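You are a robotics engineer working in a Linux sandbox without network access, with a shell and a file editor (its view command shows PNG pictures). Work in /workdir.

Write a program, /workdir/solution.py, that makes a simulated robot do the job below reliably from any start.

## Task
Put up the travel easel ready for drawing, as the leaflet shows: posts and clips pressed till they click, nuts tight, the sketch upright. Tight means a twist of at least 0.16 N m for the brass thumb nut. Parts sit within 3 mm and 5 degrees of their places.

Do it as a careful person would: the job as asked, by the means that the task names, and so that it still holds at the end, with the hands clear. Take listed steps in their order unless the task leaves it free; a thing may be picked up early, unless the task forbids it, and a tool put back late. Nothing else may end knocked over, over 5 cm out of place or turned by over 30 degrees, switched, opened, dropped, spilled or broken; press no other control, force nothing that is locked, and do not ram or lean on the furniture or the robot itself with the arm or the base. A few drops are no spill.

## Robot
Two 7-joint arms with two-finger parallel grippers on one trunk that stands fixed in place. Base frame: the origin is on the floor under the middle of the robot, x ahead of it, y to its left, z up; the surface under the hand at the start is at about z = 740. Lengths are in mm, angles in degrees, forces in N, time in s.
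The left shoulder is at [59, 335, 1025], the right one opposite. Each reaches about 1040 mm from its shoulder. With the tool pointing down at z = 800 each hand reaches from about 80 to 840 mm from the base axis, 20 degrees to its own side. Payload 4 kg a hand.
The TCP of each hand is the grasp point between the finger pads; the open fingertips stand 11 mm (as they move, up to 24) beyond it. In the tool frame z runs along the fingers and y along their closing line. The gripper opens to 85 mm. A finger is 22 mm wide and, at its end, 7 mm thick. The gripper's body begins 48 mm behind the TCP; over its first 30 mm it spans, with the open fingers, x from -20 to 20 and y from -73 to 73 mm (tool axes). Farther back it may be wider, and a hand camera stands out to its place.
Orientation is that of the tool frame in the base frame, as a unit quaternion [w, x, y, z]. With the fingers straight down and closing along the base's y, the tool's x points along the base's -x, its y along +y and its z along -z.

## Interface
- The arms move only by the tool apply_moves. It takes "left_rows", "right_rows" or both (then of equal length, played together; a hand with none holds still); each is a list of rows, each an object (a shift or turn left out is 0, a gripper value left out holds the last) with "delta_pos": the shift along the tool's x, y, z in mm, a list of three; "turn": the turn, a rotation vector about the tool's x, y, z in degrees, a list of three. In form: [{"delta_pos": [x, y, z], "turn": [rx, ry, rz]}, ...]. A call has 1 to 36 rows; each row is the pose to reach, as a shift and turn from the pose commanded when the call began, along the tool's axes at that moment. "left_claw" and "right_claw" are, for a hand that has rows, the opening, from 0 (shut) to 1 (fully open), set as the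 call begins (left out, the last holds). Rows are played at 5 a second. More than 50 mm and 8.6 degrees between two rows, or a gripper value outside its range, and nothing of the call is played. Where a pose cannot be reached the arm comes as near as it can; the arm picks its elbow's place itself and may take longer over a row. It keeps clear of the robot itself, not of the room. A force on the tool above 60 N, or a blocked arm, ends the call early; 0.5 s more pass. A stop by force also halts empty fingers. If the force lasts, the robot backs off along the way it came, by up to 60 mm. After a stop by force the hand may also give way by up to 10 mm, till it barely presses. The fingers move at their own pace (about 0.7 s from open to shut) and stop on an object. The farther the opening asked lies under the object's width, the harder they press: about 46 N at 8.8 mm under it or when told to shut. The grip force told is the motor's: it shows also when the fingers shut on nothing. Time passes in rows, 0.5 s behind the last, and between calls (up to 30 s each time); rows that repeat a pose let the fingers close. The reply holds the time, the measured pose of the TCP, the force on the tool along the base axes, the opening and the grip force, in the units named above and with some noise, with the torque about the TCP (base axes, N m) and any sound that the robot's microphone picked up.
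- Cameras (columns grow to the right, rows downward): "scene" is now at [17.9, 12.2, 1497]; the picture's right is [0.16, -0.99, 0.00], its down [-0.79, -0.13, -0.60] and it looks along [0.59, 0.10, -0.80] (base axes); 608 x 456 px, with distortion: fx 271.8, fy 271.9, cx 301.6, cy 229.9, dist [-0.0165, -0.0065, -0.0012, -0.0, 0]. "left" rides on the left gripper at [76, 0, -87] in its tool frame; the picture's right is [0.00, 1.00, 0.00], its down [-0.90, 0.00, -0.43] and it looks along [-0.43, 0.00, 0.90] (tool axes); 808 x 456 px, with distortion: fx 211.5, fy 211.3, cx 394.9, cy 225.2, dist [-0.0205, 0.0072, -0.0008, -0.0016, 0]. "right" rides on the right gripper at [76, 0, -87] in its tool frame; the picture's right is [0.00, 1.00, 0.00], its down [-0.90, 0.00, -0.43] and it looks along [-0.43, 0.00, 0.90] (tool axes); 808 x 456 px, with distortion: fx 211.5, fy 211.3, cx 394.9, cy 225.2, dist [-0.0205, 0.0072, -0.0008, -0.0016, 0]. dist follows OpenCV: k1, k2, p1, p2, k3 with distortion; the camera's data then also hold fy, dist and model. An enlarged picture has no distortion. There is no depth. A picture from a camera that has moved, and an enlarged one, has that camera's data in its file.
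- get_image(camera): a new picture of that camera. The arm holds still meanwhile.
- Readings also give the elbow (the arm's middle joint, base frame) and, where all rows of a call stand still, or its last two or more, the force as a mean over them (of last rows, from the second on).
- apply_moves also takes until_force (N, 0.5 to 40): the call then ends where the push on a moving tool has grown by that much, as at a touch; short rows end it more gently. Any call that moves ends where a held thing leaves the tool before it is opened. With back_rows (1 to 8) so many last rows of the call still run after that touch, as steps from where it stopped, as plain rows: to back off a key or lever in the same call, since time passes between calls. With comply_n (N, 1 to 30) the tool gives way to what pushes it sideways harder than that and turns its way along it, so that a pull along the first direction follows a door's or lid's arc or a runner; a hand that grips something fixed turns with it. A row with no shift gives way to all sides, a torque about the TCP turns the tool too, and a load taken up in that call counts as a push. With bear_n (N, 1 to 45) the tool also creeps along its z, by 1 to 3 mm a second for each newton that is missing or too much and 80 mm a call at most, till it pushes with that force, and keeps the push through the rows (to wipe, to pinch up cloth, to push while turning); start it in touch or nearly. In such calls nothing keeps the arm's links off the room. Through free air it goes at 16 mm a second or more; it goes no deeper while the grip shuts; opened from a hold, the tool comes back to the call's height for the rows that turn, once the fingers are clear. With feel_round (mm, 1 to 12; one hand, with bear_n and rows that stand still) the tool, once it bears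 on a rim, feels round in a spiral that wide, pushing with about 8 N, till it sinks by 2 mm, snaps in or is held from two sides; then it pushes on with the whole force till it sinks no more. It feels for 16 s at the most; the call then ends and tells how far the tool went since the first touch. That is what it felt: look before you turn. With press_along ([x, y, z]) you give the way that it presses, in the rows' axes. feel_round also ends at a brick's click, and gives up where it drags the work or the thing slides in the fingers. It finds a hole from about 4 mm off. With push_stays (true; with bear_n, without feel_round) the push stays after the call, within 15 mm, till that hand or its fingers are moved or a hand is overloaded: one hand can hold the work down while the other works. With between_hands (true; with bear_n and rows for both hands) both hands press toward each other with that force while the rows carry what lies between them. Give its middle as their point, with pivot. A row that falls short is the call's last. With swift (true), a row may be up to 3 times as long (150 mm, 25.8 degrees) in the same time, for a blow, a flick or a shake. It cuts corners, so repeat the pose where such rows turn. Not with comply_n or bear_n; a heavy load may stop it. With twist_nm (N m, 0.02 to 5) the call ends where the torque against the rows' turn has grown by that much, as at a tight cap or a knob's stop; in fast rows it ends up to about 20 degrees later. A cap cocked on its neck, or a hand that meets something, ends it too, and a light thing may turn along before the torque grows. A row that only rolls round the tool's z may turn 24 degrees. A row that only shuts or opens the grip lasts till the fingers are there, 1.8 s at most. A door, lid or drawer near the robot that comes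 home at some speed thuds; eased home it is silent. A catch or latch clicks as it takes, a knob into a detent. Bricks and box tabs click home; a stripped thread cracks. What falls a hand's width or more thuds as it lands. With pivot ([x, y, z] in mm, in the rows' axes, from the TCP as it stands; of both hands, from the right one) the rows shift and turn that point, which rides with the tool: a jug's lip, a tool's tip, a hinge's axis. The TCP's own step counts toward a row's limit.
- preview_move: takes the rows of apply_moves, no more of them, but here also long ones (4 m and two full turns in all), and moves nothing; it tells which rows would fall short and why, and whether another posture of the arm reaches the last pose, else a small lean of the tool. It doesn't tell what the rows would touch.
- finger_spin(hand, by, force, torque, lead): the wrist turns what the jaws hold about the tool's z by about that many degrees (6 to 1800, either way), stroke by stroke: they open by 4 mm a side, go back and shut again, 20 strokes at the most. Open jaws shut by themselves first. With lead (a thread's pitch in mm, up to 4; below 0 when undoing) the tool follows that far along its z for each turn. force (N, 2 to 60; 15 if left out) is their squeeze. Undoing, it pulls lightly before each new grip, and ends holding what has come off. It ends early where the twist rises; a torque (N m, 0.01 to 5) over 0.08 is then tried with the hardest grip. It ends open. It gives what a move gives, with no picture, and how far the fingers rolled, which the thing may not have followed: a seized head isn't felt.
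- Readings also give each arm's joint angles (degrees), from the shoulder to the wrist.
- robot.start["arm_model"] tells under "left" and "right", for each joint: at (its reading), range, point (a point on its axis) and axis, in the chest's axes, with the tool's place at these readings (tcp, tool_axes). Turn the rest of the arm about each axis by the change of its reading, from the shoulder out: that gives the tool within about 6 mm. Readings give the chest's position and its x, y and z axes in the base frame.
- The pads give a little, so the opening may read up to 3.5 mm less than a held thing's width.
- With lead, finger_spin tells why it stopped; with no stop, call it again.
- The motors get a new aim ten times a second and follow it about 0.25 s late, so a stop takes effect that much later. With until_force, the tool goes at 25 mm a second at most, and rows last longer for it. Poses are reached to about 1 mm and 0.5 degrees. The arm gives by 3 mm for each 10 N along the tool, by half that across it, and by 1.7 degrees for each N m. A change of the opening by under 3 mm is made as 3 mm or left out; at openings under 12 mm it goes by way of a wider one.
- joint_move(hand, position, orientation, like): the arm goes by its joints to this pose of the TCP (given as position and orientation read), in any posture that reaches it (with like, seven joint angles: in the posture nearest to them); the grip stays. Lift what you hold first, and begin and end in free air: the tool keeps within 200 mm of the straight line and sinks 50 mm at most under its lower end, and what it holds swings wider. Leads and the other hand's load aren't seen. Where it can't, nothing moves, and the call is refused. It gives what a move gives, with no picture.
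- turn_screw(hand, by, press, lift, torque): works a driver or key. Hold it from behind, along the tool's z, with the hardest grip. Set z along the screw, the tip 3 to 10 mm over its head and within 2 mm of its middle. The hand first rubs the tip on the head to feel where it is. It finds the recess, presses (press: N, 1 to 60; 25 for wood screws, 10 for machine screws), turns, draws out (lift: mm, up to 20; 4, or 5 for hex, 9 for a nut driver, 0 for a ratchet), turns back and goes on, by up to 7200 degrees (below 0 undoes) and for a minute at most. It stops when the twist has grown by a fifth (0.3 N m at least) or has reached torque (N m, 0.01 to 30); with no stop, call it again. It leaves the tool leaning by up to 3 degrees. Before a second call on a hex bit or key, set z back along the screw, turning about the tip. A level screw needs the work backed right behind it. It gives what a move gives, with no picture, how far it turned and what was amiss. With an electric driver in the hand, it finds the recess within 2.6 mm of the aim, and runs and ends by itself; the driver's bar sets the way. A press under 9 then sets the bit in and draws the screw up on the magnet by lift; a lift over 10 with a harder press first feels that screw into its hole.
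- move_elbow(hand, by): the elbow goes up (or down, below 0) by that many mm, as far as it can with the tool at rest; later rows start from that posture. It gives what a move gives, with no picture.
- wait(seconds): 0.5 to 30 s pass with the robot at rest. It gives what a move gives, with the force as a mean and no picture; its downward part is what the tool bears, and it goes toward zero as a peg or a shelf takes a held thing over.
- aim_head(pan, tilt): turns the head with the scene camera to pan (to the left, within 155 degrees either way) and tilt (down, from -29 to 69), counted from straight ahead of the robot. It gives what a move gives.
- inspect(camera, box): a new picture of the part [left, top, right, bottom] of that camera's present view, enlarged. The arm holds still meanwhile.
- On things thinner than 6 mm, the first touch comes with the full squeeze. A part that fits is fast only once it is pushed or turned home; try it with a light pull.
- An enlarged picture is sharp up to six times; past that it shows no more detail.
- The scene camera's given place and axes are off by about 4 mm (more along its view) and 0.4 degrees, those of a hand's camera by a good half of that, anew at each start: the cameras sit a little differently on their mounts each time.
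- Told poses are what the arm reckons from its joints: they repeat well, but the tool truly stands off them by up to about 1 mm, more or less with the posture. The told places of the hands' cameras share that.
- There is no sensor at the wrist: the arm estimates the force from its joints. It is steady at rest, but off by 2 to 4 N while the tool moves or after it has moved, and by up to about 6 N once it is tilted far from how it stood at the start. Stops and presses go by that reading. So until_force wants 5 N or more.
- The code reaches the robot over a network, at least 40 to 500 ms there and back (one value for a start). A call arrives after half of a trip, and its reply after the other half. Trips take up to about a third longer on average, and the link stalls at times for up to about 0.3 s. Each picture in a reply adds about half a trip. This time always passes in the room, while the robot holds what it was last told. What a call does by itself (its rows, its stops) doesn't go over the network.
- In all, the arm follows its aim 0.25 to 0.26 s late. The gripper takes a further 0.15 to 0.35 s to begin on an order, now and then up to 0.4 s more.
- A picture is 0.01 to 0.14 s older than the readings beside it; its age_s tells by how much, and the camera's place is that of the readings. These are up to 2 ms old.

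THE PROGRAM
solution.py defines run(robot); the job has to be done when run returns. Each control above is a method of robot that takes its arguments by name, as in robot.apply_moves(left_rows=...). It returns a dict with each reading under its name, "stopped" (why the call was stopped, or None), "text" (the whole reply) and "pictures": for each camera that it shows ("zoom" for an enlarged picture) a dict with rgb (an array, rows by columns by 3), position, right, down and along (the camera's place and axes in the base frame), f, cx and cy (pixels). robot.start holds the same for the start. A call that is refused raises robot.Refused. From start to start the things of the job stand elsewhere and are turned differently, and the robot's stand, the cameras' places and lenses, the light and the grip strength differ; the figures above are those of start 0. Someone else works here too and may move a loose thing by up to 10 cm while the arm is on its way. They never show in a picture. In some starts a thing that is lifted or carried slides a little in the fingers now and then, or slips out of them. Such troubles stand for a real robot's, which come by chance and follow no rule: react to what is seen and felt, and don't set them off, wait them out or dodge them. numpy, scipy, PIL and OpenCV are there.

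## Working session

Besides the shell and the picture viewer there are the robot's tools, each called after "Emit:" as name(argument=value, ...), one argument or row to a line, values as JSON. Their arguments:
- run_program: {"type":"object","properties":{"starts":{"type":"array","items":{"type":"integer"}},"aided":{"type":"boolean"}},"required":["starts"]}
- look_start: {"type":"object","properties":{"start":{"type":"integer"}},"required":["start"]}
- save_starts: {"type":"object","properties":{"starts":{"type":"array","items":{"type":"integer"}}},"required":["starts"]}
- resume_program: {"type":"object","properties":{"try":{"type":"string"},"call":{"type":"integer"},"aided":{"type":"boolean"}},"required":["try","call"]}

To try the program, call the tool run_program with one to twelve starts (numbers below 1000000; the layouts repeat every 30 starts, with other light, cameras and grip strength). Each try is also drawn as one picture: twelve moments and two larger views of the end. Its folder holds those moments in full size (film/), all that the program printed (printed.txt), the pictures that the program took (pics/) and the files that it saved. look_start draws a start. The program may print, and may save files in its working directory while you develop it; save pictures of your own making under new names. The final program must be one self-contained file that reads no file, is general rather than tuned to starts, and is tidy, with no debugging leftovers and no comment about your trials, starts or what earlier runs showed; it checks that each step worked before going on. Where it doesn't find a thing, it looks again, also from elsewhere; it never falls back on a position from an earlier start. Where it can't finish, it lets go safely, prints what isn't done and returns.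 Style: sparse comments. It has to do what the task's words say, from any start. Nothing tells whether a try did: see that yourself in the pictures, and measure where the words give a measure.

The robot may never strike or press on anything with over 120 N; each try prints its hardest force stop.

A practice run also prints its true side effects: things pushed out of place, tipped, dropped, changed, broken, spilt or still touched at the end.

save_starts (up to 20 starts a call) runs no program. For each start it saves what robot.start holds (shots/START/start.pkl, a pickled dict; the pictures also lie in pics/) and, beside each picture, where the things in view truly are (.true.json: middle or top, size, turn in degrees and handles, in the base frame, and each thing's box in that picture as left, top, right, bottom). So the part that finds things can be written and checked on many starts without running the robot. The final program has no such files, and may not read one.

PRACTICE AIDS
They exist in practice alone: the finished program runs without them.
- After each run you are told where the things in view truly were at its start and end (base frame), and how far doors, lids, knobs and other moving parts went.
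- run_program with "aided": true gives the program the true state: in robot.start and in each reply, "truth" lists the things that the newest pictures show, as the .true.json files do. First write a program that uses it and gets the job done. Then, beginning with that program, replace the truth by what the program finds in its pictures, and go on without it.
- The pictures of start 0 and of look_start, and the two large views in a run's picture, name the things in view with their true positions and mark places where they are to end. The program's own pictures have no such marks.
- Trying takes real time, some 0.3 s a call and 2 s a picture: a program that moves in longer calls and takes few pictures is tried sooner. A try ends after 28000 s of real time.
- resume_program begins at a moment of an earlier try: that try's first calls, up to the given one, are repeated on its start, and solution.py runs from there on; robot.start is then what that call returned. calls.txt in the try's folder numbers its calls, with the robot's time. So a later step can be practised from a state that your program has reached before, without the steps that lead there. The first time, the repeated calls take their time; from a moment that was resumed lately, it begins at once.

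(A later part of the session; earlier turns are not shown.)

```bash
cd /workdir/dev; cat f_table.py g_plan.py
```

```text
# ---------------------------------------------------------------- what is on the table

KIT = ('base', 'leaflet', 'rack', 'holder', 'cradle', 'ledge', 'rail', 'arm', 'arm', 'bottle', 'eraser',
       'nut', 'nut', 'short post', 'short post', 'clip', 'clip')
FITTINGS = ('leaflet', 'rack', 'holder', 'cradle')
GENTLE, ROUND, SHEETS = ('eraser', 'bottle'), ('nut', 'bottle'), ('board', 'pad')
PLAIN = {'clip': 0.8}
AREA = ((170, 900), (-660, 740))
LEVEL = (5, 5, 0.05, 0.05, 0.05, 5)
NEARLY_LEVEL = (5, 5, 0.6, 0.25, 0.25, 5)
ROUGH = (6, 6, 4, 0.5, 0.5, 6)
STOWED = (5, 5, 0.5, 1.5, 1.5, 5)
LOOSE = (5, 5, 5, 6, 6, 6)


class Thing:
    """A thing is upset if it may lie any way up: after a fall, or once it was not where it had been."""

    def __init__(self, kind, carrier=None, slot=None):
        self.kind, self.shape = kind, SHAPES[kind]
        self.carrier, self.slot = carrier, slot
        self.pose = self.last = None
        self.upset = False

    @property
    def middle(self):
        return carry(self.pose, self.shape.middle)

    def corners(self, margin=0):
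        return carry(self.pose, self.shape.corners + margin * unit(self.shape.corners - self.shape.middle))

    def cloud(self):
        return carry(self.pose, self.shape.skin(int(np.clip(self.shape.radius / 30, 3, 8)))[:, :3])


def laid(shape, T):
    """The pose nearest to T in which the shape rests on the table."""
    rest = max(shape.rests, key=lambda rest: rest[2, :3] @ T[2, :3])
    middle = shift(*carry(T, shape.middle))
    T = middle @ pose(rotvec=swing(T[:3, :3] @ rest[2, :3], Z)) @ inv(middle) @ T
    return moved(T, -Z * headroom(shape, T))


def lies(shape, T):
    return max(apart(laid(shape, T), T)) < 1.5


def usual_rest(kind):
    """How a thing of this kind is laid out."""
    T = {'short post': turn(Y, 90), 'clip': UPRIGHT}.get(kind)
    return np.eye(4) if T is None else moved(T, -Z * carry(T, SHAPES[kind].corners)[:, 2].min())


@functools.cache
def distinct_rests(kind):
    """The ways in which a part can lie, with only one of those that look the same."""
    rests, twins = [], TWINS.get(kind, [np.eye(4)])
    for T in sorted(SHAPES[kind].rests, key=lambda T: -T[2, 2].round(1) - 0.01 * T[2, 0]):
        if all(angle(T[2, :3], (rest @ twin)[2, :3]) > 20 for rest in rests for twin in twins):
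            rests.append(T)
    return rests


def propped(shape, T, eye, cloud):
    """The pose in which a shape that is seen at T comes to rest on the table and on a cloud of points."""
    relief = np.full((512, 512), TABLE)
    np.maximum.at(relief, tuple((cloud[:, :2] // 4).astype(int).T), cloud[:, 2])
    relief = cv2.morphologyEx(relief, cv2.MORPH_CLOSE, np.ones((3, 3)))
    middle, skin = carry(T, shape.middle), shape.skin(4)[:, :3] - shape.middle
    tilts = Rotation.from_rotvec(box(range(-12, 13, 2), range(-12, 13, 2), (0,)), degrees=True)
    T = T.copy()
    for _ in range(4):
        options = tilts.as_matrix() @ T[:3, :3]
        points = skin[::len(skin) // 1500 + 1] @ options.transpose(0, 2, 1)
        under = relief[tuple(np.moveaxis((points[..., :2] + middle[:2]) // 4, 2, 0).astype(int))]
        heights = (under - points[..., 2]).max(1)
        best = np.argmin(heights + tilts.magnitude())
        middle = eye + (middle - eye) * (heights[best] - eye[2]) / (middle[2] - eye[2])
        T[:3, :3], T[:3, 3] = options[best], middle - options[best] @ shape.middle
    return T


def wide_fit(shape, T, view, others, give, spans=None, axes=None, reach=3.0):
    """The fit from T, or a clearly better one from farther round it."""
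    if axes is None:
        axes = frame(carry(T, shape.middle), T[:3, np.abs(T[2, :3]).argmin()], Z)
    best, around = Fit(shape, T, view, others, give, axes, reach), T
    for turning in (1, 0) if spans else ():
        if best.support < 0.9:
            for start in sweep(view, shape, around, [(s, at, 0.6) for s, at in others],
                               np.multiply(spans, np.repeat([1, turning], 3)), around @ inv(T) @ axes, 2 + turning):
                fit = Fit(shape, start, view, others, give, start @ inv(T) @ axes, 2)
                best = fit if fit.score > best.score + 0.03 else best
        around = best.pose
    return best


def best_fit(kind, shape, T, view, others, give=LEVEL, spans=None, reach=3.0):
    """The best of the fits from T and from the poses that look much like it."""
    middle, lying = shift(*shape.middle), kind in GRIPS and lies(shape, T)
    starts = [T @ middle @ alike @ inv(middle) for alike in ALIKE.get(kind, [np.eye(4)])]
    fits = [wide_fit(shape, laid(shape, T) if lying else T, view, others, give, spans, reach=reach) for T in starts]
    return max(fits, key=lambda fit: fit.score + 0.01 * (fit is fits[0]))


class Table:
    """The easel, the parts that are still loose and the things that they stand in."""

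    def __init__(self):
        self.things = []
        for kind in KIT:
            thing = Thing(kind)
            self.things += [thing] + [Thing(rider, thing, slot) for rider, slot in RIDERS.get(kind, ())]
        self.easel = self.things[0]
        self.members = [(self.easel.shape, np.eye(4))]
        self.seen_spots, self.blanks = [], []

    def known(self, *but):
        return [thing for thing in self.things if thing.pose is not None and thing not in but]

    def others(self, *but):
        return [(thing.shape, thing.pose) for thing in self.known(*but)]

    def attach(self, thing, place):
        self.things.remove(thing)
        self.members.append((thing.shape, place))
        self.easel.shape = Shape.union(self.members)

    def riders(self, thing):
        return [rider for rider in self.things if rider.carrier is thing]

    def forget(self, thing):
        thing = thing.carrier or thing
        thing.upset = thing.kind in GRIPS
        for member in [thing] + self.riders(thing):
            if member.pose is not None:
                member.last, member.pose = member.pose, None

    def clear(self, thing, T):
        """Whether a thing at T would be outside of all the others."""
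        return all(gap(thing.shape, T, other.cloud()) > -3
                   and gap(other.shape, other.pose, carry(T, [thing.shape.middle])) > 0 for other in self.known(thing))

    def blank(self, thing, T):
        """Whether the head was wrong before about such a thing at T."""
        return any(kind == thing.kind and np.linalg.norm(spot - carry(T, thing.shape.middle)) < 20
                   for kind, spot in self.blanks)

    def search(self, thing, shape, view, area, rests, piled=False):
        """Fits of a thing's shape among what the others leave unexplained, the likeliest last."""
        others, part = self.others(thing), thing.kind in GRIPS
        least = 0.4 if area is AREA else 0.7
        tints, headings = unexplained(view, others, piled), (-130, -50) if thing.kind == 'leaflet' else (0, 360)
        found = sorted((item for rest in rests for item in Search(view, tints, shape, rest).best(area, headings)
                        if item[0] > 0.3), key=lambda item: -item[0])
        if piled:
            cloud = np.vstack([other.cloud() for other in self.known(thing)])
            found = [(score, propped(shape, T, view.place[:3, 3], cloud)) for score, T in found[:14]]
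        found = [(score, T) for score, T in found if not (area is AREA and self.blank(thing, T))
                 and (not lies(shape, T) if piled else not part or self.clear(thing, T))]
        fits, give = [], LOOSE if piled else LEVEL if part else ROUGH
        for score, T in found[:10]:
            if area is not AREA or not fits or score > fits[-1][0] - 0.75:
                spans = (8, 8, 0, 0, 0, 12) if thing.upset and score > found[0][0] - 0.1 else None
                fit = best_fit(thing.kind, shape, T, view, others, give, spans, 3 + shape.radius / 40)
                if fit.support > least and fit.score > 0.28 and (score + fit.score > 0.88 or fit.support > 0.75):
                    fits = sorted(fits + [(score + fit.score, fit)], key=lambda item: item[0])
        return [fit for _, fit in fits]

    def find(self, thing, view, area=AREA, any_way=False):
        """Looks for a thing, with what rides in it, where it last was and then all over the area."""
        riders, shape, part, fits = self.riders(thing), thing.shape, thing.kind in GRIPS, []
        if riders:
            shape = Shape.union([(shape, np.eye(4))] + [(rider.shape, rider.slot) for rider in riders])
        if thing.last is not None and not any_way and not (area is AREA and self.blank(thing, thing.last)):
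            fit = wide_fit(shape, thing.last, view, self.others(), LEVEL if part else ROUGH, (8, 8, 0, 0, 0, 5))
            fits = [fit] * (fit.good and (area is AREA or fit.support > 0.7) and fit.score > 0.28)
        for piled in (False, True)[:1 + any_way]:
            rests = distinct_rests(thing.kind) if any_way else [usual_rest(thing.kind)]
            fits = fits or self.search(thing, shape, view, area, rests, piled)
        if fits:
            T = fits[-1].pose
            thing.pose = T if part else frame(np.r_[T[:2, 3], TABLE], np.cross(Z, T[:3, 0]), Z)
            thing.upset |= any_way
            self.seen_spots += [] if thing.upset else [thing.middle[:2]]
            for rider in riders:
                rider.pose = thing.pose @ rider.slot
            for rider in riders:
                rider.pose = best_fit(rider.kind, rider.shape, rider.pose, view, self.others(rider), reach=2).pose

    def shows(self, view, thing):
        points = carry(thing.pose, thing.shape.edges[::10, :3])
        return view.seen(points, [(shape, T, 1) for shape, T in self.others(thing)]).mean() > 0.6

    def measure(self, thing, view):
        """Fits a thing in a close view; forgets it and gives false if it is not there."""
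        shape = thing.shape
        give = NEARLY_LEVEL if thing is self.easel or lies(shape, thing.pose) else LOOSE if thing.upset else STOWED
        fit = best_fit(thing.kind, shape, thing.pose, view, self.others(thing, thing.carrier), give,
                       (21, 21, 0, 0, 0, 2 if thing is self.easel else 10))
        fits = [(fit, give)]
        if thing.upset:
            area, rests = np.add.outer(thing.middle[:2], (-50, 50)), distinct_rests(thing.kind)
            fits += [(rival, NEARLY_LEVEL) for rival in self.search(thing, shape, view, area, rests)]
            rests = [moved(rest, Z * headroom(shape, thing.pose)) for rest in rests]
            fits += [(rival, LOOSE) for rival in self.search(thing, shape, view, area, rests, True)]
        fit, give = max(fits, key=lambda item: item[0].evidence * item[0].good * (0.85 if item[1] is LOOSE else 1))
        T = laid(shape, fit.pose) if give is NEARLY_LEVEL else fit.pose
        if not fit.good:
            self.blanks.append((thing.kind, thing.middle))
            self.forget(thing)
        elif thing.kind in ROUND and angle(T[:3, 2], Z) < 5 > angle(thing.pose[:3, 2], Z):
            thing.pose = frame(T[:3, 3], thing.pose[:3, 1], Z)
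        else:
            thing.pose = T
        return fit.good

    def review(self, view):
        """Forgets the things that the view shows to be gone."""
        for thing in self.known():
            if thing.pose is not None and thing.kind not in FITTINGS and self.shows(view, thing):
                fit = Fit(thing.shape, thing.pose, view, self.others(thing), LEVEL, reach=3)
                if fit.score < 0.28 or fit.support < 0.4:
                    self.forget(thing)

    def find_lost(self, view, area=AREA):
        for any_way in (False, True):
            for thing in self.things:
                if thing.pose is None and thing.carrier is None and (thing.kind in GRIPS or not any_way):
                    self.find(thing, view, area, any_way)

    def lacks(self, kind=None):
        """The things that have not been found: all of them, or those needed to fit a part of this kind."""
        lost = [thing for thing in self.things if thing.pose is None]
        at_hand = any(thing.kind == kind for thing in self.known())
        return [thing for thing in lost if kind is None or thing is self.easel or thing.kind == kind and not at_hand]

    def free_spots(self, radius, spacing, count):
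        """Spots with room round them between the things, spread over the table's middle."""
        cloud = cKDTree(np.vstack([thing.cloud() for thing in self.known()])[::5, :2])
        hull = ConvexHull(self.seen_spots).equations
        spots = box(range(260, 720, 15), range(-380, 400, 15), (TABLE,))
        spots = spots[(spots[:, :2] @ hull[:, :2].T + hull[:, 2]).max(1) < 0]
        room = cloud.query(spots[:, :2])[0]
        merit = np.minimum(room, radius + 50) - 0.1 * np.hypot(spots[:, 0] - 450, spots[:, 1])
        chosen = []
        for k in np.argsort(-merit):
            if room[k] > 25 and len(chosen) < count and all(np.linalg.norm(spots[k] - spot) > spacing for spot in chosen):
                chosen.append(spots[k])
        return chosen


def gap(shape, T, cloud):
    """The least distance, up to 40 mm, from a shape at T to a cloud of points."""
    points = carry(inv(T), cloud)
    points = points[((points > shape.corners.min(0) - 40) & (points < shape.corners.max(0) + 40)).all(1)]
    return min(shape.depth(points).min(), 40) if len(points) else 40


def headroom(shape, T):
    """How far the shape's lowest corner stands over the table."""
    return (T[..., 2, :3] @ shape.corners.T).min(-1) + T[..., 2, 3] - TABLE


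# ---------------------------------------------------------------- choosing grips and ways

SPARE, GAP, SEATED = 10.0, 14.0, 2.8


class Seat:
    """A place for a part on the easel.

    The part goes in by depth, against the direction out, and is let go at the pose release.
    Where the hand has more to do after that, it must also reach its grip on the pose sequel.
    """

    def __init__(self, name, kind, place, depth, out=None, release=None, sequel=None):
        self.name, self.kind, self.place, self.depth, self.sequel = name, kind, place, depth, sequel
        self.out = place[:3, 2] if out is None else out
        self.release = place if release is None else release

    def turned(self, T):
        return Seat(self.name, self.kind, self.place @ T, self.depth, self.out, self.release @ T, self.sequel)


POSTS = [Seat(f'the {side} {kind}', kind, shift(x, y, DECK), 16)
         for kind, y in (('tall post', POST_Y), ('short post', -POST_Y))
         for side, x in (('left', -POST_X), ('right', POST_X))]


def steady(kind, rest):
    """Whether a part may be left lying so between two grips."""
    up = rest[2, :3]
    if 'post' in kind:
        return abs(up[2]) < 0.5
    if kind == 'clip':
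        return abs(up[0]) < 0.5 and up[1] > -0.5
    return up[2] > 0.99 and kind not in SHEETS or kind == 'nut' and up[0] > 0.94


class Surroundings:
    """The room that a hand has while it handles a thing."""

    def __init__(self, table, thing=None):
        sure = [other for other in table.known(thing) if other is table.easel or thing and other is thing.carrier]
        self.sure, self.rough = (np.vstack([np.zeros((1, 3))] + [other.cloud() for other in group])
                                 for group in (sure, table.known(thing, *sure)))
        self.all = np.vstack([self.sure, self.rough])

    def room(self, shape, T):
        return min(gap(shape, T, self.all), headroom(shape, T))

    def grip_cost(self, T, width):
        """What it costs to close on something at T; infinite where the hand would hit something."""
        shape = gripper(round(width + SPARE))
        T = T @ shift(z=fingertip(width) - fingertip(width + SPARE))
        if headroom(shape, T) < 1.2 or gap(shape, T, self.sure) < 0.8:
            return np.inf
        near = min(gap(shape, T, self.rough), self.room(gripper(85), T @ shift(z=-HOVER)))
        return np.inf if near < 1.5 else 5 * ramp(near, 10, 1.5) ** 2


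def pose_cost(hand, T, lift):
    """What the arm's reach and the camera's view cost at tool poses, hovering and lifted too."""
    lifted = T.copy()
    lifted[..., :3, 3] += lift
    strain = np.maximum.reduce([hand.strain(T), hand.strain(T @ shift(z=-HOVER)), hand.strain(lifted)])
    tilt, slant = angle(T[..., :3, 2], -Z), angle(T[..., :3, :3] @ MOUNT[:3, 2], -Z)
    return np.where(tilt > 66, np.inf, strain + (tilt / 55) ** 2 + 2.5 * ramp(slant, 45, 80) ** 2)


class Plan:
    """The cheapest chain of grips that takes a thing to a goal, set down on the way if need be.

    Stops are (pose, lift, toll, seat); the goals have no toll. Room is checked only for the
    grips that a chain uses, and the search is repeated till a whole chain has passed.
    """

    def __init__(self, hands, table, thing, stops, failed):
        self.hands, self.thing, self.grips = hands, thing, GRIPS[thing.kind]
        self.around = Surroundings(table, thing)
        self.stops = [(thing.pose, Z * 35, np.inf, None)] + stops
        poses, lifts, self.tolls = (np.array(column) for column in list(zip(*self.stops))[:3])
        self.tools = poses[:, None] @ self.grips.poses
        free = headroom(gripper(round(self.grips.widths.max())), self.tools) > 1.2
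        self.costs = np.full((len(poses), len(hands), len(self.grips.poses)), np.inf)
        for k, hand in enumerate(hands):
            lift = np.broadcast_to(lifts[:, None], (*free.shape, 3))[free]
            self.costs[:, k][free] = pose_cost(hand, self.tools[free], lift)
            for stop, (*_, seat) in enumerate(self.stops):
                if seat and seat.sequel is not None:
                    self.costs[stop, k] += hand.strain(table.easel.pose @ seat.sequel @ self.grips.poses)
            for other, grip in failed:
                self.costs[:, k] += 1.5 * (other is hand) * (np.abs(self.grips.poses - grip)[:, :3, :3].max((1, 2)) < 0.1)
        sights = inv(self.grips.poses @ MOUNT)[:, 1:3] @ np.c_[thing.shape.corners, np.ones(len(thing.shape.corners))].T
        self.costs += self.grips.costs / 2 + 0.8 * (sights.sum(1).min(1) < 0)
        self.costs[np.ix_([seat is not None for *_, seat in self.stops], range(len(hands)), self.grips.makeshift)] = np.inf
        if thing.kind == 'nut':
            self.costs[np.ix_(self.tolls == 0, range(len(hands)), self.grips.leans > 0)] = np.inf
        self.checked = set()
        self.cost, self.legs = self.cheapest()
        while not all([self.passes(stop, grip) for *ends, _, grip in self.legs for stop in ends]):
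            self.cost, self.legs = self.cheapest()

    def cheapest(self):
        costs = self.costs.reshape(len(self.stops), -1)
        to_go, rounds = np.where(self.tolls == 0, 0, np.inf), []
        for _ in range(3):
            setting = costs + (to_go + self.tolls)[:, None]
            taking = costs + setting.min(0)
            rounds.append((taking, setting))
            to_go = np.where(self.tolls == 0, 0, taking.min(1))
        stop, legs = 0, []
        while self.tolls[stop] > 0 and np.isfinite(to_go[0]):
            taking, setting = rounds.pop()
            option = taking[stop].argmin()
            legs.append((stop, setting[:, option].argmin(), *divmod(option, len(self.grips.poses))))
            stop = legs[-1][1]
        return to_go[0], legs

    def passes(self, stop, grip):
        """Adds the cost of the room at a grip, once; true if that changed nothing."""
        if (stop, grip) in self.checked:
            return True
        if stop not in self.checked:
            self.checked.add(stop)
            T, _, toll, seat = self.stops[stop]
            if stop and seat is None and gap(self.thing.shape, T, self.around.all) < 20:
                self.costs[stop] = np.inf
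                return False
        self.checked.add((stop, grip))
        width = self.grips.widths[grip]
        if gap(gripper(round(width + SPARE)), self.grips.poses[grip], self.thing.shape.skin(4)[:, :3]) < 2.5:
            self.costs[:, :, grip] = np.inf
            return False
        cost = self.around.grip_cost(self.tools[stop, grip], width)
        self.costs[stop, :, grip] += cost
        return cost == 0


def ways(hand, goal, around, width, floor):
    """Paths to a goal that keep the hand and its load clear and above a floor, the lowest first."""
    start, shapes = hand.pose, [(gripper(round(width)), np.eye(4))]
    if hand.thing:
        shapes.append((hand.thing.shape, hand.held))
    for level in np.arange(min(start[2, 3], goal[2, 3]), 1200, 22):
        up, over = (hand.within_reach(moved(T, Z * max(level - T[2, 3], 0))) for T in (start, goal))
        options = []
        for laps in (0, 1, -1):
            across = [hand.within_reach(T, 14) for T in blend(up, over, 40, laps=laps)[:-1]] + [over]
            rolls = np.unwrap(hand.posture(np.array([start] + across))[3], period=360)
            rolls += 360 * round((hand.reading('joint angles')[6] - rolls[0]) / 360)
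            options.append((abs(rolls[-1]), across))
        across = min(options, key=lambda option: option[0])[1]
        checks = [T for A, B in zip([up] + across, across) for T in blend(A, B, 22, 5)]
        if all(headroom(shape, T @ held) > floor and around.room(shape, T @ held) > 18
               for T in checks for shape, held in shapes):
            yield [T for A, B in zip([start, up] + across, [up] + across + [goal]) for T in blend(A, B, 42, 8.3)
                   if max(apart(A, B)) > 0.3] + [goal]
```

```bash
cd /workdir/dev; cat h_job.py i_steps.py
```

```text
# ---------------------------------------------------------------- handling

class Worker:
    """Finds parts, takes them and sets them down."""

    def __init__(self, robot):
        self.rig = Rig(robot)
        self.hands = [Hand(self.rig, name) for name in ('left', 'right')]
        self.table = Table()
        self.easel = self.table.easel
        self.head_error, self.sightings = np.eye(4), []
        self.part, self.failed, self.tried = None, [], None

    def glide(self, hand, goal, width=None):
        """Goes to a pose over everything on the table; false if the arm would not follow."""
        around = Surroundings(self.table, hand.thing)
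        floor = 180 if self.easel.pose is None else 0
        for path in itertools.islice(ways(hand, goal, around, max(width or 0, hand.width), floor), 0, 5, 2):
            if hand.reaches(path):
                hand.follow(path, width)
                return True
        return False

    def send_home(self, hand):
        home = moved(hand.home, Z * 110) if hand.thing else hand.home
        if not self.glide(hand, home, None if hand.thing else 85):
            hand.line(hand.within_reach(moved(hand.pose, Z * max(home[2, 3] - hand.pose[2, 3], 1))))
            hand.untangle(home)
        elif hand.drifted(25):
            with contextlib.suppress(Trouble):
                hand.untangle(home)

    def travel(self, hand, goal, width=None):
        if not self.glide(hand, goal, width):
            self.send_home(hand)
            if not self.glide(hand, goal, width):
                raise Trouble(f'the {hand.name} hand has no way there')

    def park(self, but=None):
        for hand in self.hands:
            if apart(hand.pose, hand.home)[0] > 15 and (hand is not but or hand.drifted(50)):
                self.send_home(hand)

    def overview(self):
        self.park()
        self.rig.call('aim_head', pan=4, tilt=53)
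        picture = stitch([self.rig.enlarge('scene', (u, v), 3) for v in (150, 295) for u in (108, 304, 500)])
        return View(picture, camera_pose(picture) @ self.head_error, self.rig.greys['scene'])

    def choices(self, tools, width, spare):
        """The tool poses that leave room round the hand, as (cost, hand, pose), the easiest first."""
        around = Surroundings(self.table, self.part)
        options = [(cost, hand, T) for hand in self.hands for cost, T in zip(pose_cost(hand, tools, Z), tools)]
        for cost, hand, T in sorted(options, key=lambda option: option[0]):
            if np.isfinite(cost) and around.room(gripper(width), T) > spare:
                yield cost, hand, T

    def reach_for(self, tools, width, spare, hover=HOVER):
        """Takes the hand that suits best to just before one of the tool poses."""
        for _, hand, T in self.choices(np.array(tools), width, spare):
            self.park(but=hand)
            self.travel(hand, T @ shift(z=-hover), 85)
            return hand, T
        raise Trouble('neither hand reaches there')

    def hover(self, spot, distance=330):
        """Takes the hand that can best look down on a spot there."""
        tools = []
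        for yaw, lean in itertools.product(yaws(12), (15, 30, 45)):
            T = yaw @ turn(Y, lean) @ DOWN
            eye = T @ MOUNT
            tools.append(moved(T, spot - eye[:3, 3] - distance * (eye[:3, 2] + 0.15 * eye[:3, 1])))
        return self.reach_for(tools, 85, 25, 0)[0]

    def correct_head(self, view, rough):
        """Finds how the head's camera sits from its sightings, and shifts what only it has seen."""
        rays, points = map(np.array, zip(*self.sightings))
        told = view.place @ inv(self.head_error)

        def misses(error):
            seen = carry(inv(told @ pose(error[:3], error[3:])), points)
            return np.r_[np.cross(seen, rays).ravel() / 1.2, error / (4, 4, 6, 0.4, 0.4, 0.4)]

        error = least_squares(misses, np.zeros(6), loss='soft_l1').x
        self.head_error = pose(error[:3], error[3:])
        view.place = told @ self.head_error
        for thing in self.table.known():
            if thing in rough:
                ray, offset = view.place[:3, :3] @ rough[thing], view.place[:3, 3] - thing.middle
                thing.pose = moved(thing.pose, offset - ray * offset[2] / ray[2])

    def confirm(self, view, finds):
        """Looks from above at what the head has found; true if all of it is there."""
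        rough, blanks = {thing: unit(carry(inv(view.place), thing.middle)) for thing in finds}, len(self.table.blanks)
        while things := [thing for thing in self.table.known() if thing in rough and thing.kind not in FITTINGS]:
            near = np.array([thing.middle for thing in things if np.linalg.norm(thing.middle - things[0].middle) < 240])
            spot = (near.min(0) + near.max(0) + 2 * things[0].middle) / 4
            try:
                hand = self.hover(spot)
            except Trouble:
                del rough[things[0]]
                continue
            close = hand.look(spot + square(150, 0))
            for thing in things:
                if thing.pose is not None and (thing is things[0] or self.table.shows(close, thing)):
                    ray = rough.pop(thing)
                    if not self.table.measure(thing, hand.look(thing.corners(40)) if thing.upset else close):
                        self.table.find(thing.carrier or thing, close, np.add.outer(spot[:2], (-170, 170)))
                    elif not thing.upset:
                        self.sightings.append((ray, thing.middle))
                        self.correct_head(view, rough)
        return len(self.table.blanks) == blanks

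    def survey(self):
        """Looks from the head for what has moved or is missing."""
        view = self.overview()
        self.table.review(view)
        for _ in range(3):
            known = self.table.known()
            self.table.find_lost(view)
            if self.confirm(view, self.table.known(*known)):
                break

    def find_lost(self, kind=None):
        """Finds what is missing, if need be by searching from above."""
        self.survey()
        spots = [carry(thing.last, thing.shape.middle)[:2] for thing in self.table.lacks() if thing.last is not None]
        for spot in spots + list(itertools.product((660, 360), (-420, -140, 140, 420))):
            if self.table.lacks():
                with contextlib.suppress(Trouble):
                    view = self.hover(np.r_[spot, TABLE]).look(np.r_[spot, TABLE] + square(150, 0))
                    self.table.find_lost(view, np.add.outer(spot, (-170, 170)))
        for thing in self.table.lacks(kind or 'base'):
            raise Trouble(f'the {thing.kind} is not to be seen')

    def take_stock(self):
        for hand in self.hands:
            if not (hand.calibrate() or hand.calibrate()):
                hand.mount = MOUNT
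        self.find_lost()

    def stops(self, thing, seat, spacing):
        """Where a thing may be set down: its seat, a free socket, or the table."""
        E = self.easel.pose
        stops = [(E @ seat.release @ same, E[:3, :3] @ seat.out * (seat.depth + GAP), 0, seat.turned(same))
                 for same in SAME.get(seat.kind, [np.eye(4)])]
        if 'post' in seat.kind:
            for socket in self.free_sockets(thing):
                for yaw in yaws(4):
                    loose = Seat(None, seat.kind, socket.place @ yaw @ shift(z=3), socket.depth - 3)
                    stops.append((E @ loose.place, Z * (loose.depth + GAP), 2.5, loose))
        rests = [rest for rest in thing.shape.rests if steady(thing.kind, rest)]
        spots = self.table.free_spots(thing.shape.radius, spacing, 50000 // spacing ** 2)
        for spot, yaw, rest in itertools.product(spots, yaws(12), rests):
            stops.append((shift(*spot) @ yaw @ rest, Z * GAP, 3.5, None))
        return stops

    def free_sockets(self, thing):
        taken = [place for _, place in self.table.members[1:]]
        taken += [inv(self.easel.pose) @ other.pose for other in self.table.known(thing, self.easel)]
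        return [seat for seat in POSTS if all(apart(seat.place, place)[0] > 20 for place in taken)]

    def plan(self, things, seat):
        """The best plan for any of the things; the table is searched more closely for room if need be."""
        for spacing in (70, 35):
            plan = min((Plan(self.hands, self.table, thing, self.stops(thing, seat, spacing), self.failed)
                        for thing in things), key=lambda plan: plan.cost)
            if plan.legs:
                return plan
        self.table.forget(plan.thing)
        raise Trouble(f'the {seat.kind} cannot be gripped')

    def bring(self, seat, chosen=None):
        """Takes a part in a grip that suits its seat; gives the hand and the seat, turned to suit the grip."""
        for _ in range(10):
            plan = self.plan([chosen] if chosen else [thing for thing in self.table.known() if thing.kind == seat.kind], seat)
            _, stop, hand, grip = plan.legs[0]
            hand, chosen = self.hands[hand], plan.thing
            self.tried = hand, plan.grips.poses[grip]
            if not self.take(hand, chosen, plan.grips.poses[grip], plan.grips.widths[grip]):
                continue
            T, _, toll, target = plan.stops[stop]
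            if toll == 0:
                return hand, target
            if target:
                self.insert(hand, target)
            else:
                self.lay_down(hand, T)
            self.let_go(hand, lying=target is None)
        raise Trouble(f'the {seat.kind} does not keep still')

    def take(self, hand, thing, grip, width):
        """Looks at a thing once more and lifts it; false if it lies otherwise than was planned for."""
        planned = thing.pose
        self.park(but=hand)
        self.travel(hand, planned @ grip @ shift(z=-HOVER), 85)
        if not self.table.measure(thing, hand.look(thing.corners(16))):
            raise Trouble(f'the {thing.kind} is not where it was')
        T = thing.pose @ grip
        around = Surroundings(self.table, thing)
        if max(apart(thing.pose, planned)) > 12 or np.isinf(around.grip_cost(T, width) + hand.strain(T)):
            return False
        hand.line(T @ shift(z=-32), width + SPARE, step=12)
        if hand.feel(T, 9) < 2.5:
            hand.jaws(width - 4 if thing.kind in GENTLE else 0)
        if abs(hand.width - width + 1) > 3.5:
            hand.jaws(max(hand.width, width) + SPARE)
            hand.withdraw()
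            self.table.forget(thing)
            raise Trouble(f'the {thing.kind} did not come between the fingers')
        hand.thing, hand.held = thing, inv(hand.pose) @ thing.pose
        hand.held[1, 3] -= carry(hand.held, grip[:3, 3])[1]
        thing.last, thing.pose, thing.carrier, thing.upset = thing.pose, None, None, False
        hand.line(hand.within_reach(moved(hand.pose, Z * 35)), step=9)
        return True

    def measure_load(self, hand, view):
        """Finds how the part sits in the hand; false if the view does not show it."""
        thing, tool = hand.thing, hand.pose
        fit = wide_fit(thing.shape, tool @ hand.held, view, self.table.others(),
                       (1.2, 0.4, 1.2, 0.4, 0.8, 0.4), (9, 0, 9, 0, 15, 0), tool)
        if fit.support > 0.5:
            hand.held = inv(tool) @ fit.pose
        return fit.support > PLAIN.get(thing.kind, 0.5)

    def measure_easel(self, view, near, loads=()):
        easel = self.easel
        fit = wide_fit(easel.shape, laid(SHAPES['base'], easel.pose), view, self.table.others(easel) + list(loads),
                       (3, 3, 0.6, 0.2, 0.2, 0.5), (12, 12, 0, 0, 0, 2), shift(*near))
        if fit.support < 0.5:
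            self.table.forget(easel)
            raise Trouble('the easel is not where it was')
        easel.pose = fit.pose

    def aim(self, hand, seat):
        """Measures the part in the hand and the easel beside it; gives the tool's pose that seats the part."""
        thing, home = hand.thing, self.easel.pose @ seat.release
        corners = np.vstack([carry(T, thing.shape.corners) for T in (home, hand.pose @ hand.held)])
        view = hand.look((corners[:, None] + box((-25, 25), (-25, 25), (0,))).reshape(-1, 3))
        if not self.measure_load(hand, view) and not self.failed:
            raise Trouble(f'the {thing.kind} is not in the hand as it was taken')
        self.measure_easel(view, home[:3, 3], [(thing.shape, hand.pose @ hand.held)])
        return self.easel.pose @ seat.release @ inv(hand.held)

    def offer(self, hand, seat):
        """Holds the part just off its seat; gives the tool's pose that seats it, and the way out."""
        tool, out = self.easel.pose @ seat.release @ inv(hand.held), self.easel.pose[:3, :3] @ seat.out
        for _ in range(3):
            above = moved(tool, out * (seat.depth + GAP))
            if max(apart(hand.pose, above)) > 25:
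                self.travel(hand, above)
            else:
                hand.line(above)
            tool = self.aim(hand, seat)
            if max(apart(moved(tool, out * (seat.depth + GAP)), hand.pose)) < 4:
                break
        return tool, out

    def insert(self, hand, seat):
        """Guides the part into its seat till it stops; gives how far it still stands off."""
        past = 2 if seat.name else 0
        for _ in range(3):
            tool, out = self.offer(hand, seat)
            hand.line(moved(tool, out * (seat.depth + 4)))
            left = hand.feel(moved(tool, -out * past), 8, slow=10) - past
            if left > SEATED and seat.kind not in SHEETS:
                left -= hand.press(-out, 9, feel_round=4)
                hand.press(-out, 1.5)
            if left < SEATED or seat.kind in SHEETS and left < 8:
                return left
            hand.line(moved(hand.pose, out * (seat.depth + 5 - left)), step=6)
        raise Trouble(f'the {seat.kind} does not go in')

    def lay_down(self, hand, T, height=GAP):
        thing = hand.thing
        self.travel(hand, moved(T, Z * height) @ inv(hand.held))
        self.measure_load(hand, hand.look(carry(hand.pose @ hand.held, thing.shape.corners * 1.6)))
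        hand.line(moved(T, Z * (height - 6)) @ inv(hand.held))
        hand.feel(moved(T, -Z * 1.5) @ inv(hand.held), 6)

    def let_go(self, hand, lying=False):
        thing, T = hand.thing, hand.pose @ hand.held
        hand.jaws(hand.width + SPARE)
        thing.pose, hand.thing = laid(thing.shape, T) if lying else T, None
        hand.withdraw()

    def empty_hands(self):
        """Puts back what a hand still holds."""
        for hand in self.hands:
            if hand.thing and hand.width < 3:
                hand.thing = None
            if hand.thing:
                self.lay_down(hand, hand.thing.last, 35)
                self.let_go(hand, lies(hand.thing.shape, hand.thing.last))
                self.part = None


# ---------------------------------------------------------------- the leaflet's steps

SIDES = (('left', -1), ('right', 1))
LEDGE = RAMP @ shift(0, STUD_Y, ARM_THICK)
PENCIL = LEDGE @ shift(0, -13.2, LEDGE_THICK + 3.5)
STANDING, LADDER_WIDTH = 53.0, 60.0
STARTED, IN_PLACE = 14.0, 2.7


def leaning(kind, place, slant):
    """A sheet that stands against the ledge, raised by slant from its place."""
    return place @ shift(y=SHAPES[kind].corners[:, 2].max() * np.sin(np.radians(slant))) @ turn(X, slant)


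def sheet_seat(kind, place):
    length = SHAPES[kind].corners[:, 1].max()
    upright = shift(*carry(place, (0, length, 0))) @ shift(0, -LADDER_WIDTH / 2, 12 - length) @ UPRIGHT
    return Seat(f'the {kind}', kind, place, 16, Z, leaning(kind, place @ shift(y=0.5), STANDING), upright)


STEPS = [
    *POSTS,
    Seat('the rail', 'rail', shift(0, POST_Y, DECK + COLLAR), TALL_RISE + 11 - COLLAR),
    *(Seat(f'the {side} arm', 'arm', RAMP @ shift(x * POST_X), 10) for side, x in SIDES),
    Seat('the ledge', 'ledge', LEDGE, 29),
    *(Seat(f'the {side} nut', 'nut', LEDGE @ shift(x * POST_X, 0, LEDGE_THICK), 5, None,
           LEDGE @ shift(x * POST_X, 0, LEDGE_THICK + 6)) for side, x in SIDES),
    sheet_seat('board', FACE),
    sheet_seat('pad', FACE @ shift(z=6)),
    *(Seat(f'the {side} clip', 'clip', FACE @ shift(x * NOTCH_X, NOTCH_Y, 7.7), 24, FACE[:3, 1],
           FACE @ shift(x * NOTCH_X, NOTCH_Y + 9.5, 7.7)) for side, x in SIDES),
    Seat('the eraser', 'eraser', shift(177, -15, DECK - 12), 12),
    Seat('the bottle', 'bottle', shift(177, -66, DECK - 14), 14),
    Seat('the pencil', 'pencil', PENCIL, 0, Z, shift(*PENCIL[:3, 3] + 9 * Z)),
]


def prods(face, depth, leans):
    """Poses of the shut fingers whose side, depth from their tips, lies on a face; its y leads inward."""
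    return np.array([face @ turn(Y, side) @ turn(X, lean) @ shift(y=-11) @ turn(Z, yaw) @ DOWN
                     @ shift(z=depth - fingertip(0))
                     for side, lean, yaw in itertools.product((0, -15, 15, -30, 30), leans, (-90, 90))])


class Builder(Worker):
    """Fits the parts to the easel. A fit_ method lets the part go in its seat, a fasten_ one makes it fast."""

    catches = 0

    @property
    def fast(self):
        return self.part.kind in SHEETS or self.rig.catches > self.catches

    def press_home(self, hand, way, forces):
        """Pushes harder and harder till the part clicks or something gives way."""
        for force in forces:
            if self.fast or hand.press(way, force) > 9 and force > forces[0]:
                break
        hand.press(way, 1.5)

    def tighten(self, hand):
        for _ in range(4):
            if self.rig.call('finger_spin', hand=hand.name, by=1800, lead=1, torque=0.22)['stopped']:
                break

    def fit_plain(self, hand, seat):
        self.insert(hand, seat)
        self.let_go(hand)

    def fit_post(self, hand, seat):
        self.insert(hand, seat)
        self.press_home(hand, -Z, (17, 24, 30))
        self.let_go(hand)

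    def fasten_post(self, seat):
        """Presses on the post's peg with the shut fingers."""
        home = self.easel.pose @ seat.place
        peg = shift(*carry(home, max(self.part.shape.corners, key=lambda corner: corner[2])))
        hand, T = self.reach_for([peg @ yaw @ turn(Y, lean) @ DOWN @ shift(z=-fingertip(0))
                                  for yaw in yaws(12) for lean in (0, -12, 12)], 0, 1)
        hand.line(moved(T, 15 * Z), 0)
        hand.feel(moved(T, -3 * Z), 7)
        self.press_home(hand, -Z, (25, 35, 45))
        hand.withdraw()
        hand.jaws(85)
        return hand

    def fit_nut(self, hand, seat):
        self.insert(hand, seat)
        self.tighten(hand)
        self.let_go(hand)

    def fasten_nut(self, seat):
        """Grips the nut where it stands on its stud and turns it on."""
        holds, home = GRIPS['nut'], self.easel.pose @ seat.place
        width = round(holds.widths[0] + SPARE)
        nut = home @ shift(z=np.clip(carry(inv(home), self.part.pose[:3, 3])[2], 0, 7))
        hand, T = self.reach_for(nut @ holds.poses[(holds.leans == 0) & ~holds.makeshift], width, 1.5)
        hand.line(T @ shift(z=-25), width)
        hand.feel(T, 9)
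        self.tighten(hand)
        hand.withdraw()
        return hand

    def fit_sheet(self, hand, seat):
        """Stands the sheet against the ledge and lowers it as it leans on the rear finger."""
        self.insert(hand, seat)
        E, length = self.easel.pose, hand.thing.shape.corners[:, 1].max()
        start = inv(E) @ hand.pose
        rear = int(start[1, 1] < 0)
        finger = gripper(round(LADDER_WIDTH)).solids[1 - rear]
        tops = [carry(leaning(seat.kind, seat.place, slant), (0, length, 0)) for slant in np.linspace(STANDING, 0, 19)]
        tops += [tops[-1] + Y * back for back in (2, 4)]
        overlap = tops[0][2] - carry(start, finger)[:, 2].min()
        upright, poses = swing(start[:3, 1] * (1 - 2 * rear), Y), []
        for k, top in enumerate(tops[3:], 1):
            T = shift(*start[:3, 3]) @ pose(rotvec=upright * min(k / 6, 1)) @ shift(*-start[:3, 3]) @ start
            T = moved(T, Z * (top[2] - np.interp(k, (0, 8), (overlap, 13)) - carry(T, finger)[:, 2].min()))
            T = moved(T, Y * (LADDER_WIDTH * (rear - 0.5) + carry(inv(T), top)[1]) / T[1, 1])
            if seat.kind == 'pad':
                T = moved(T, Z * max(1.5 - carry(inv(seat.place) @ T, finger)[:, 2].min(), 0) / FACE[2, 2])
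            poses.append(E @ T)
        hand.jaws(22)
        hand.thing.pose, hand.thing = E @ seat.place, None
        hand.follow(poses, LADDER_WIDTH)
        hand.withdraw()

    def fasten_sheet(self, seat):
        """Nudges the sheet into its place with the shut fingers."""
        home, shape = self.easel.pose @ seat.place, self.part.shape
        off = carry(inv(home), self.part.middle) - shape.middle
        right, top, thick = shape.corners.max(0)
        way, x, y = (X * np.sign(off[0]), right, 0.4 * top) if abs(off[0]) > off[1] else (Y, 0, top)
        edge = home @ shift(x * way[0], y, thick - 2 + max(off[2], 0)) @ turn(Z, heading(way) + 90)
        back = home[:3, :3] @ way * (off @ way + 6)
        hand, T = self.reach_for(prods(moved(edge, back), 5, (0,))[:6], 0, 0.5)
        hand.line(T @ shift(z=-25), 0)
        hand.feel(T, 8)
        hand.feel(moved(hand.pose, -back), 9)
        hand.line(moved(hand.pose, unit(back) * 4))
        hand.withdraw()
        hand.jaws(85)
        return hand

    fit_board = fit_pad = fit_sheet
    fasten_board = fasten_pad = fasten_sheet

    def fit_clip(self, hand, seat):
        """Slides the clip on far enough for it to hold by itself."""
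        for _ in range(3):
            tool, out = self.offer(hand, seat)
            hand.line(moved(tool, out * (seat.depth - 4)))
            if hand.feel(tool, 8, slow=10) > 2:
                hand.feel(tool, 8, slow=10)
            if (hand.pose - self.aim(hand, seat))[:3, 3] @ out < SEATED:
                return self.let_go(hand)
            hand.line(moved(hand.pose, out * seat.depth), step=6)
        raise Trouble('the clip does not go on')

    def fasten_clip(self, seat):
        """One hand pushes on the clip's spine while the other stands against the ledge below it."""
        E, x = self.easel.pose, seat.place[0, 3]
        out = E[:3, :3] @ seat.out
        spine = E @ FACE @ shift(x, NOTCH_Y + 1.6, 5.5) @ turn(Z, 180)
        pushes = list(self.choices(prods(spine @ shift(y=-12), 5, (0, 15, 30)), 0, 1))
        stands = list(self.choices(prods(E @ LEDGE @ shift(x, -23.5, 25), 16, (0, -12, -25)), 0, 0))
        pairs = [(a + b + 3 * ramp(gap(gripper(0), A, carry(B, gripper(0).skin(20)[:, :3])), 40, 15), first, A, second, B)
                 for (a, first, A), (b, second, B) in itertools.product(pushes, stands) if first is not second]
        if not pairs:
            raise Trouble('the hands cannot both reach the easel')
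        _, pusher, push, holder, stand = min(pairs, key=lambda pair: pair[0])
        self.park(but=pusher)
        self.travel(pusher, moved(push, out * 6) @ shift(z=-35), 0)
        self.travel(holder, moved(stand, -out * 6) @ shift(z=-35), 0)
        holder.line(moved(stand, -out * 6), step=10)
        holder.line(moved(stand, out * 2.5))
        pusher.line(moved(push, out * 6), step=10)
        pusher.feel(moved(push, -out * 14), 7)
        self.press_home(pusher, -out, (14, 22, 30, 38, 45))
        for hand, away in ((pusher, out), (holder, -out)):
            hand.line(moved(hand.pose, away * 8))
            hand.withdraw()
        self.park(but=pusher)
        pusher.jaws(85)
        return pusher

    def fit_pencil(self, hand, seat):
        tool, out = self.offer(hand, seat)
        hand.feel(tool, 7)
        self.let_go(hand)

    def check(self, seat, hand=None):
        """Looks at the part in its seat; gives how far it is off, in mm or in steps of 1.6 degrees."""
        thing = self.part
        thing.pose = self.easel.pose @ seat.place
        hand = hand or self.hover(thing.middle, 180 + thing.shape.radius)
        view = hand.look(thing.corners(max(30, 90 - thing.shape.radius)))
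        self.measure_easel(view, thing.middle)
        home, others = self.easel.pose @ seat.place, self.table.others(thing)
        axes, give = home @ shift(*thing.shape.middle), (2, 2, 2, 1.5, 1.5, 1.5)
        fit = Fit(thing.shape, home, view, others, give, axes)
        if not fit.good or fit.support < 0.85 and thing.kind in (*SHEETS, 'clip'):
            fit = wide_fit(thing.shape, home, view, others, give, (9, 13, 7, 0, 0, 6), axes)
        if not fit.good or fit.support < PLAIN.get(thing.kind, 0):
            thing.pose = None
            return np.inf
        thing.pose = fit.pose
        off, ray = carry(fit.pose, thing.shape.middle) - axes[:3, 3], unit(axes[:3, 3] - view.place[:3, 3])
        return max(np.linalg.norm(off - 0.5 * ray * (off @ ray)), apart(home, fit.pose)[1] / 1.6)

    def attempt(self, seat, again):
        """Goes on with a step from where it stands."""
        kind = seat.kind.split()[-1]
        fit, fasten = getattr(self, 'fit_' + kind, self.fit_plain), getattr(self, 'fasten_' + kind, None)
        self.empty_hands()
        if self.easel.pose is None:
            self.find_lost()
        off = self.check(seat) if self.part else np.inf
        if off > (STARTED if fasten else IN_PLACE):
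            self.part = self.part if np.isfinite(off) else None
            if again and not self.part or self.table.lacks(seat.kind):
                self.find_lost(seat.kind)
            hand, chosen = self.bring(seat, self.part)
            self.part, self.catches = hand.thing, self.rig.catches
            fit(hand, chosen)
            off = self.check(seat, hand)
        leeway = 1.8 if seat.kind in SHEETS and not again else IN_PLACE
        if fasten and off < STARTED and (off > leeway or not self.fast):
            off = self.check(seat, fasten(seat))
        if off > IN_PLACE or fasten and not self.fast:
            raise Trouble('it is not in its place' if off > IN_PLACE else 'it is not fast')
        self.table.attach(self.part, seat.place)

    def put(self, seat):
        """Does one step of the leaflet; false if it could not be done."""
        self.part, self.failed, self.table.blanks = None, [], []
        for again in range(8):
            self.tried = None
            try:
                self.attempt(seat, again)
                return True
            except Trouble as trouble:
                print(f'{seat.name}: {trouble}')
                self.failed += [self.tried] if self.tried else []
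        return False


def run(robot):
    builder = Builder(robot)
    with contextlib.suppress(Trouble):
        builder.take_stock()
    done = list(itertools.takewhile(builder.put, STEPS))
    for tidy in (builder.empty_hands, builder.park):
        with contextlib.suppress(Trouble):
            tidy()
    missing = ', '.join(seat.name for seat in STEPS[len(done):])
    print(f'Not done: {missing}.' if missing else 'The easel is ready.')
```

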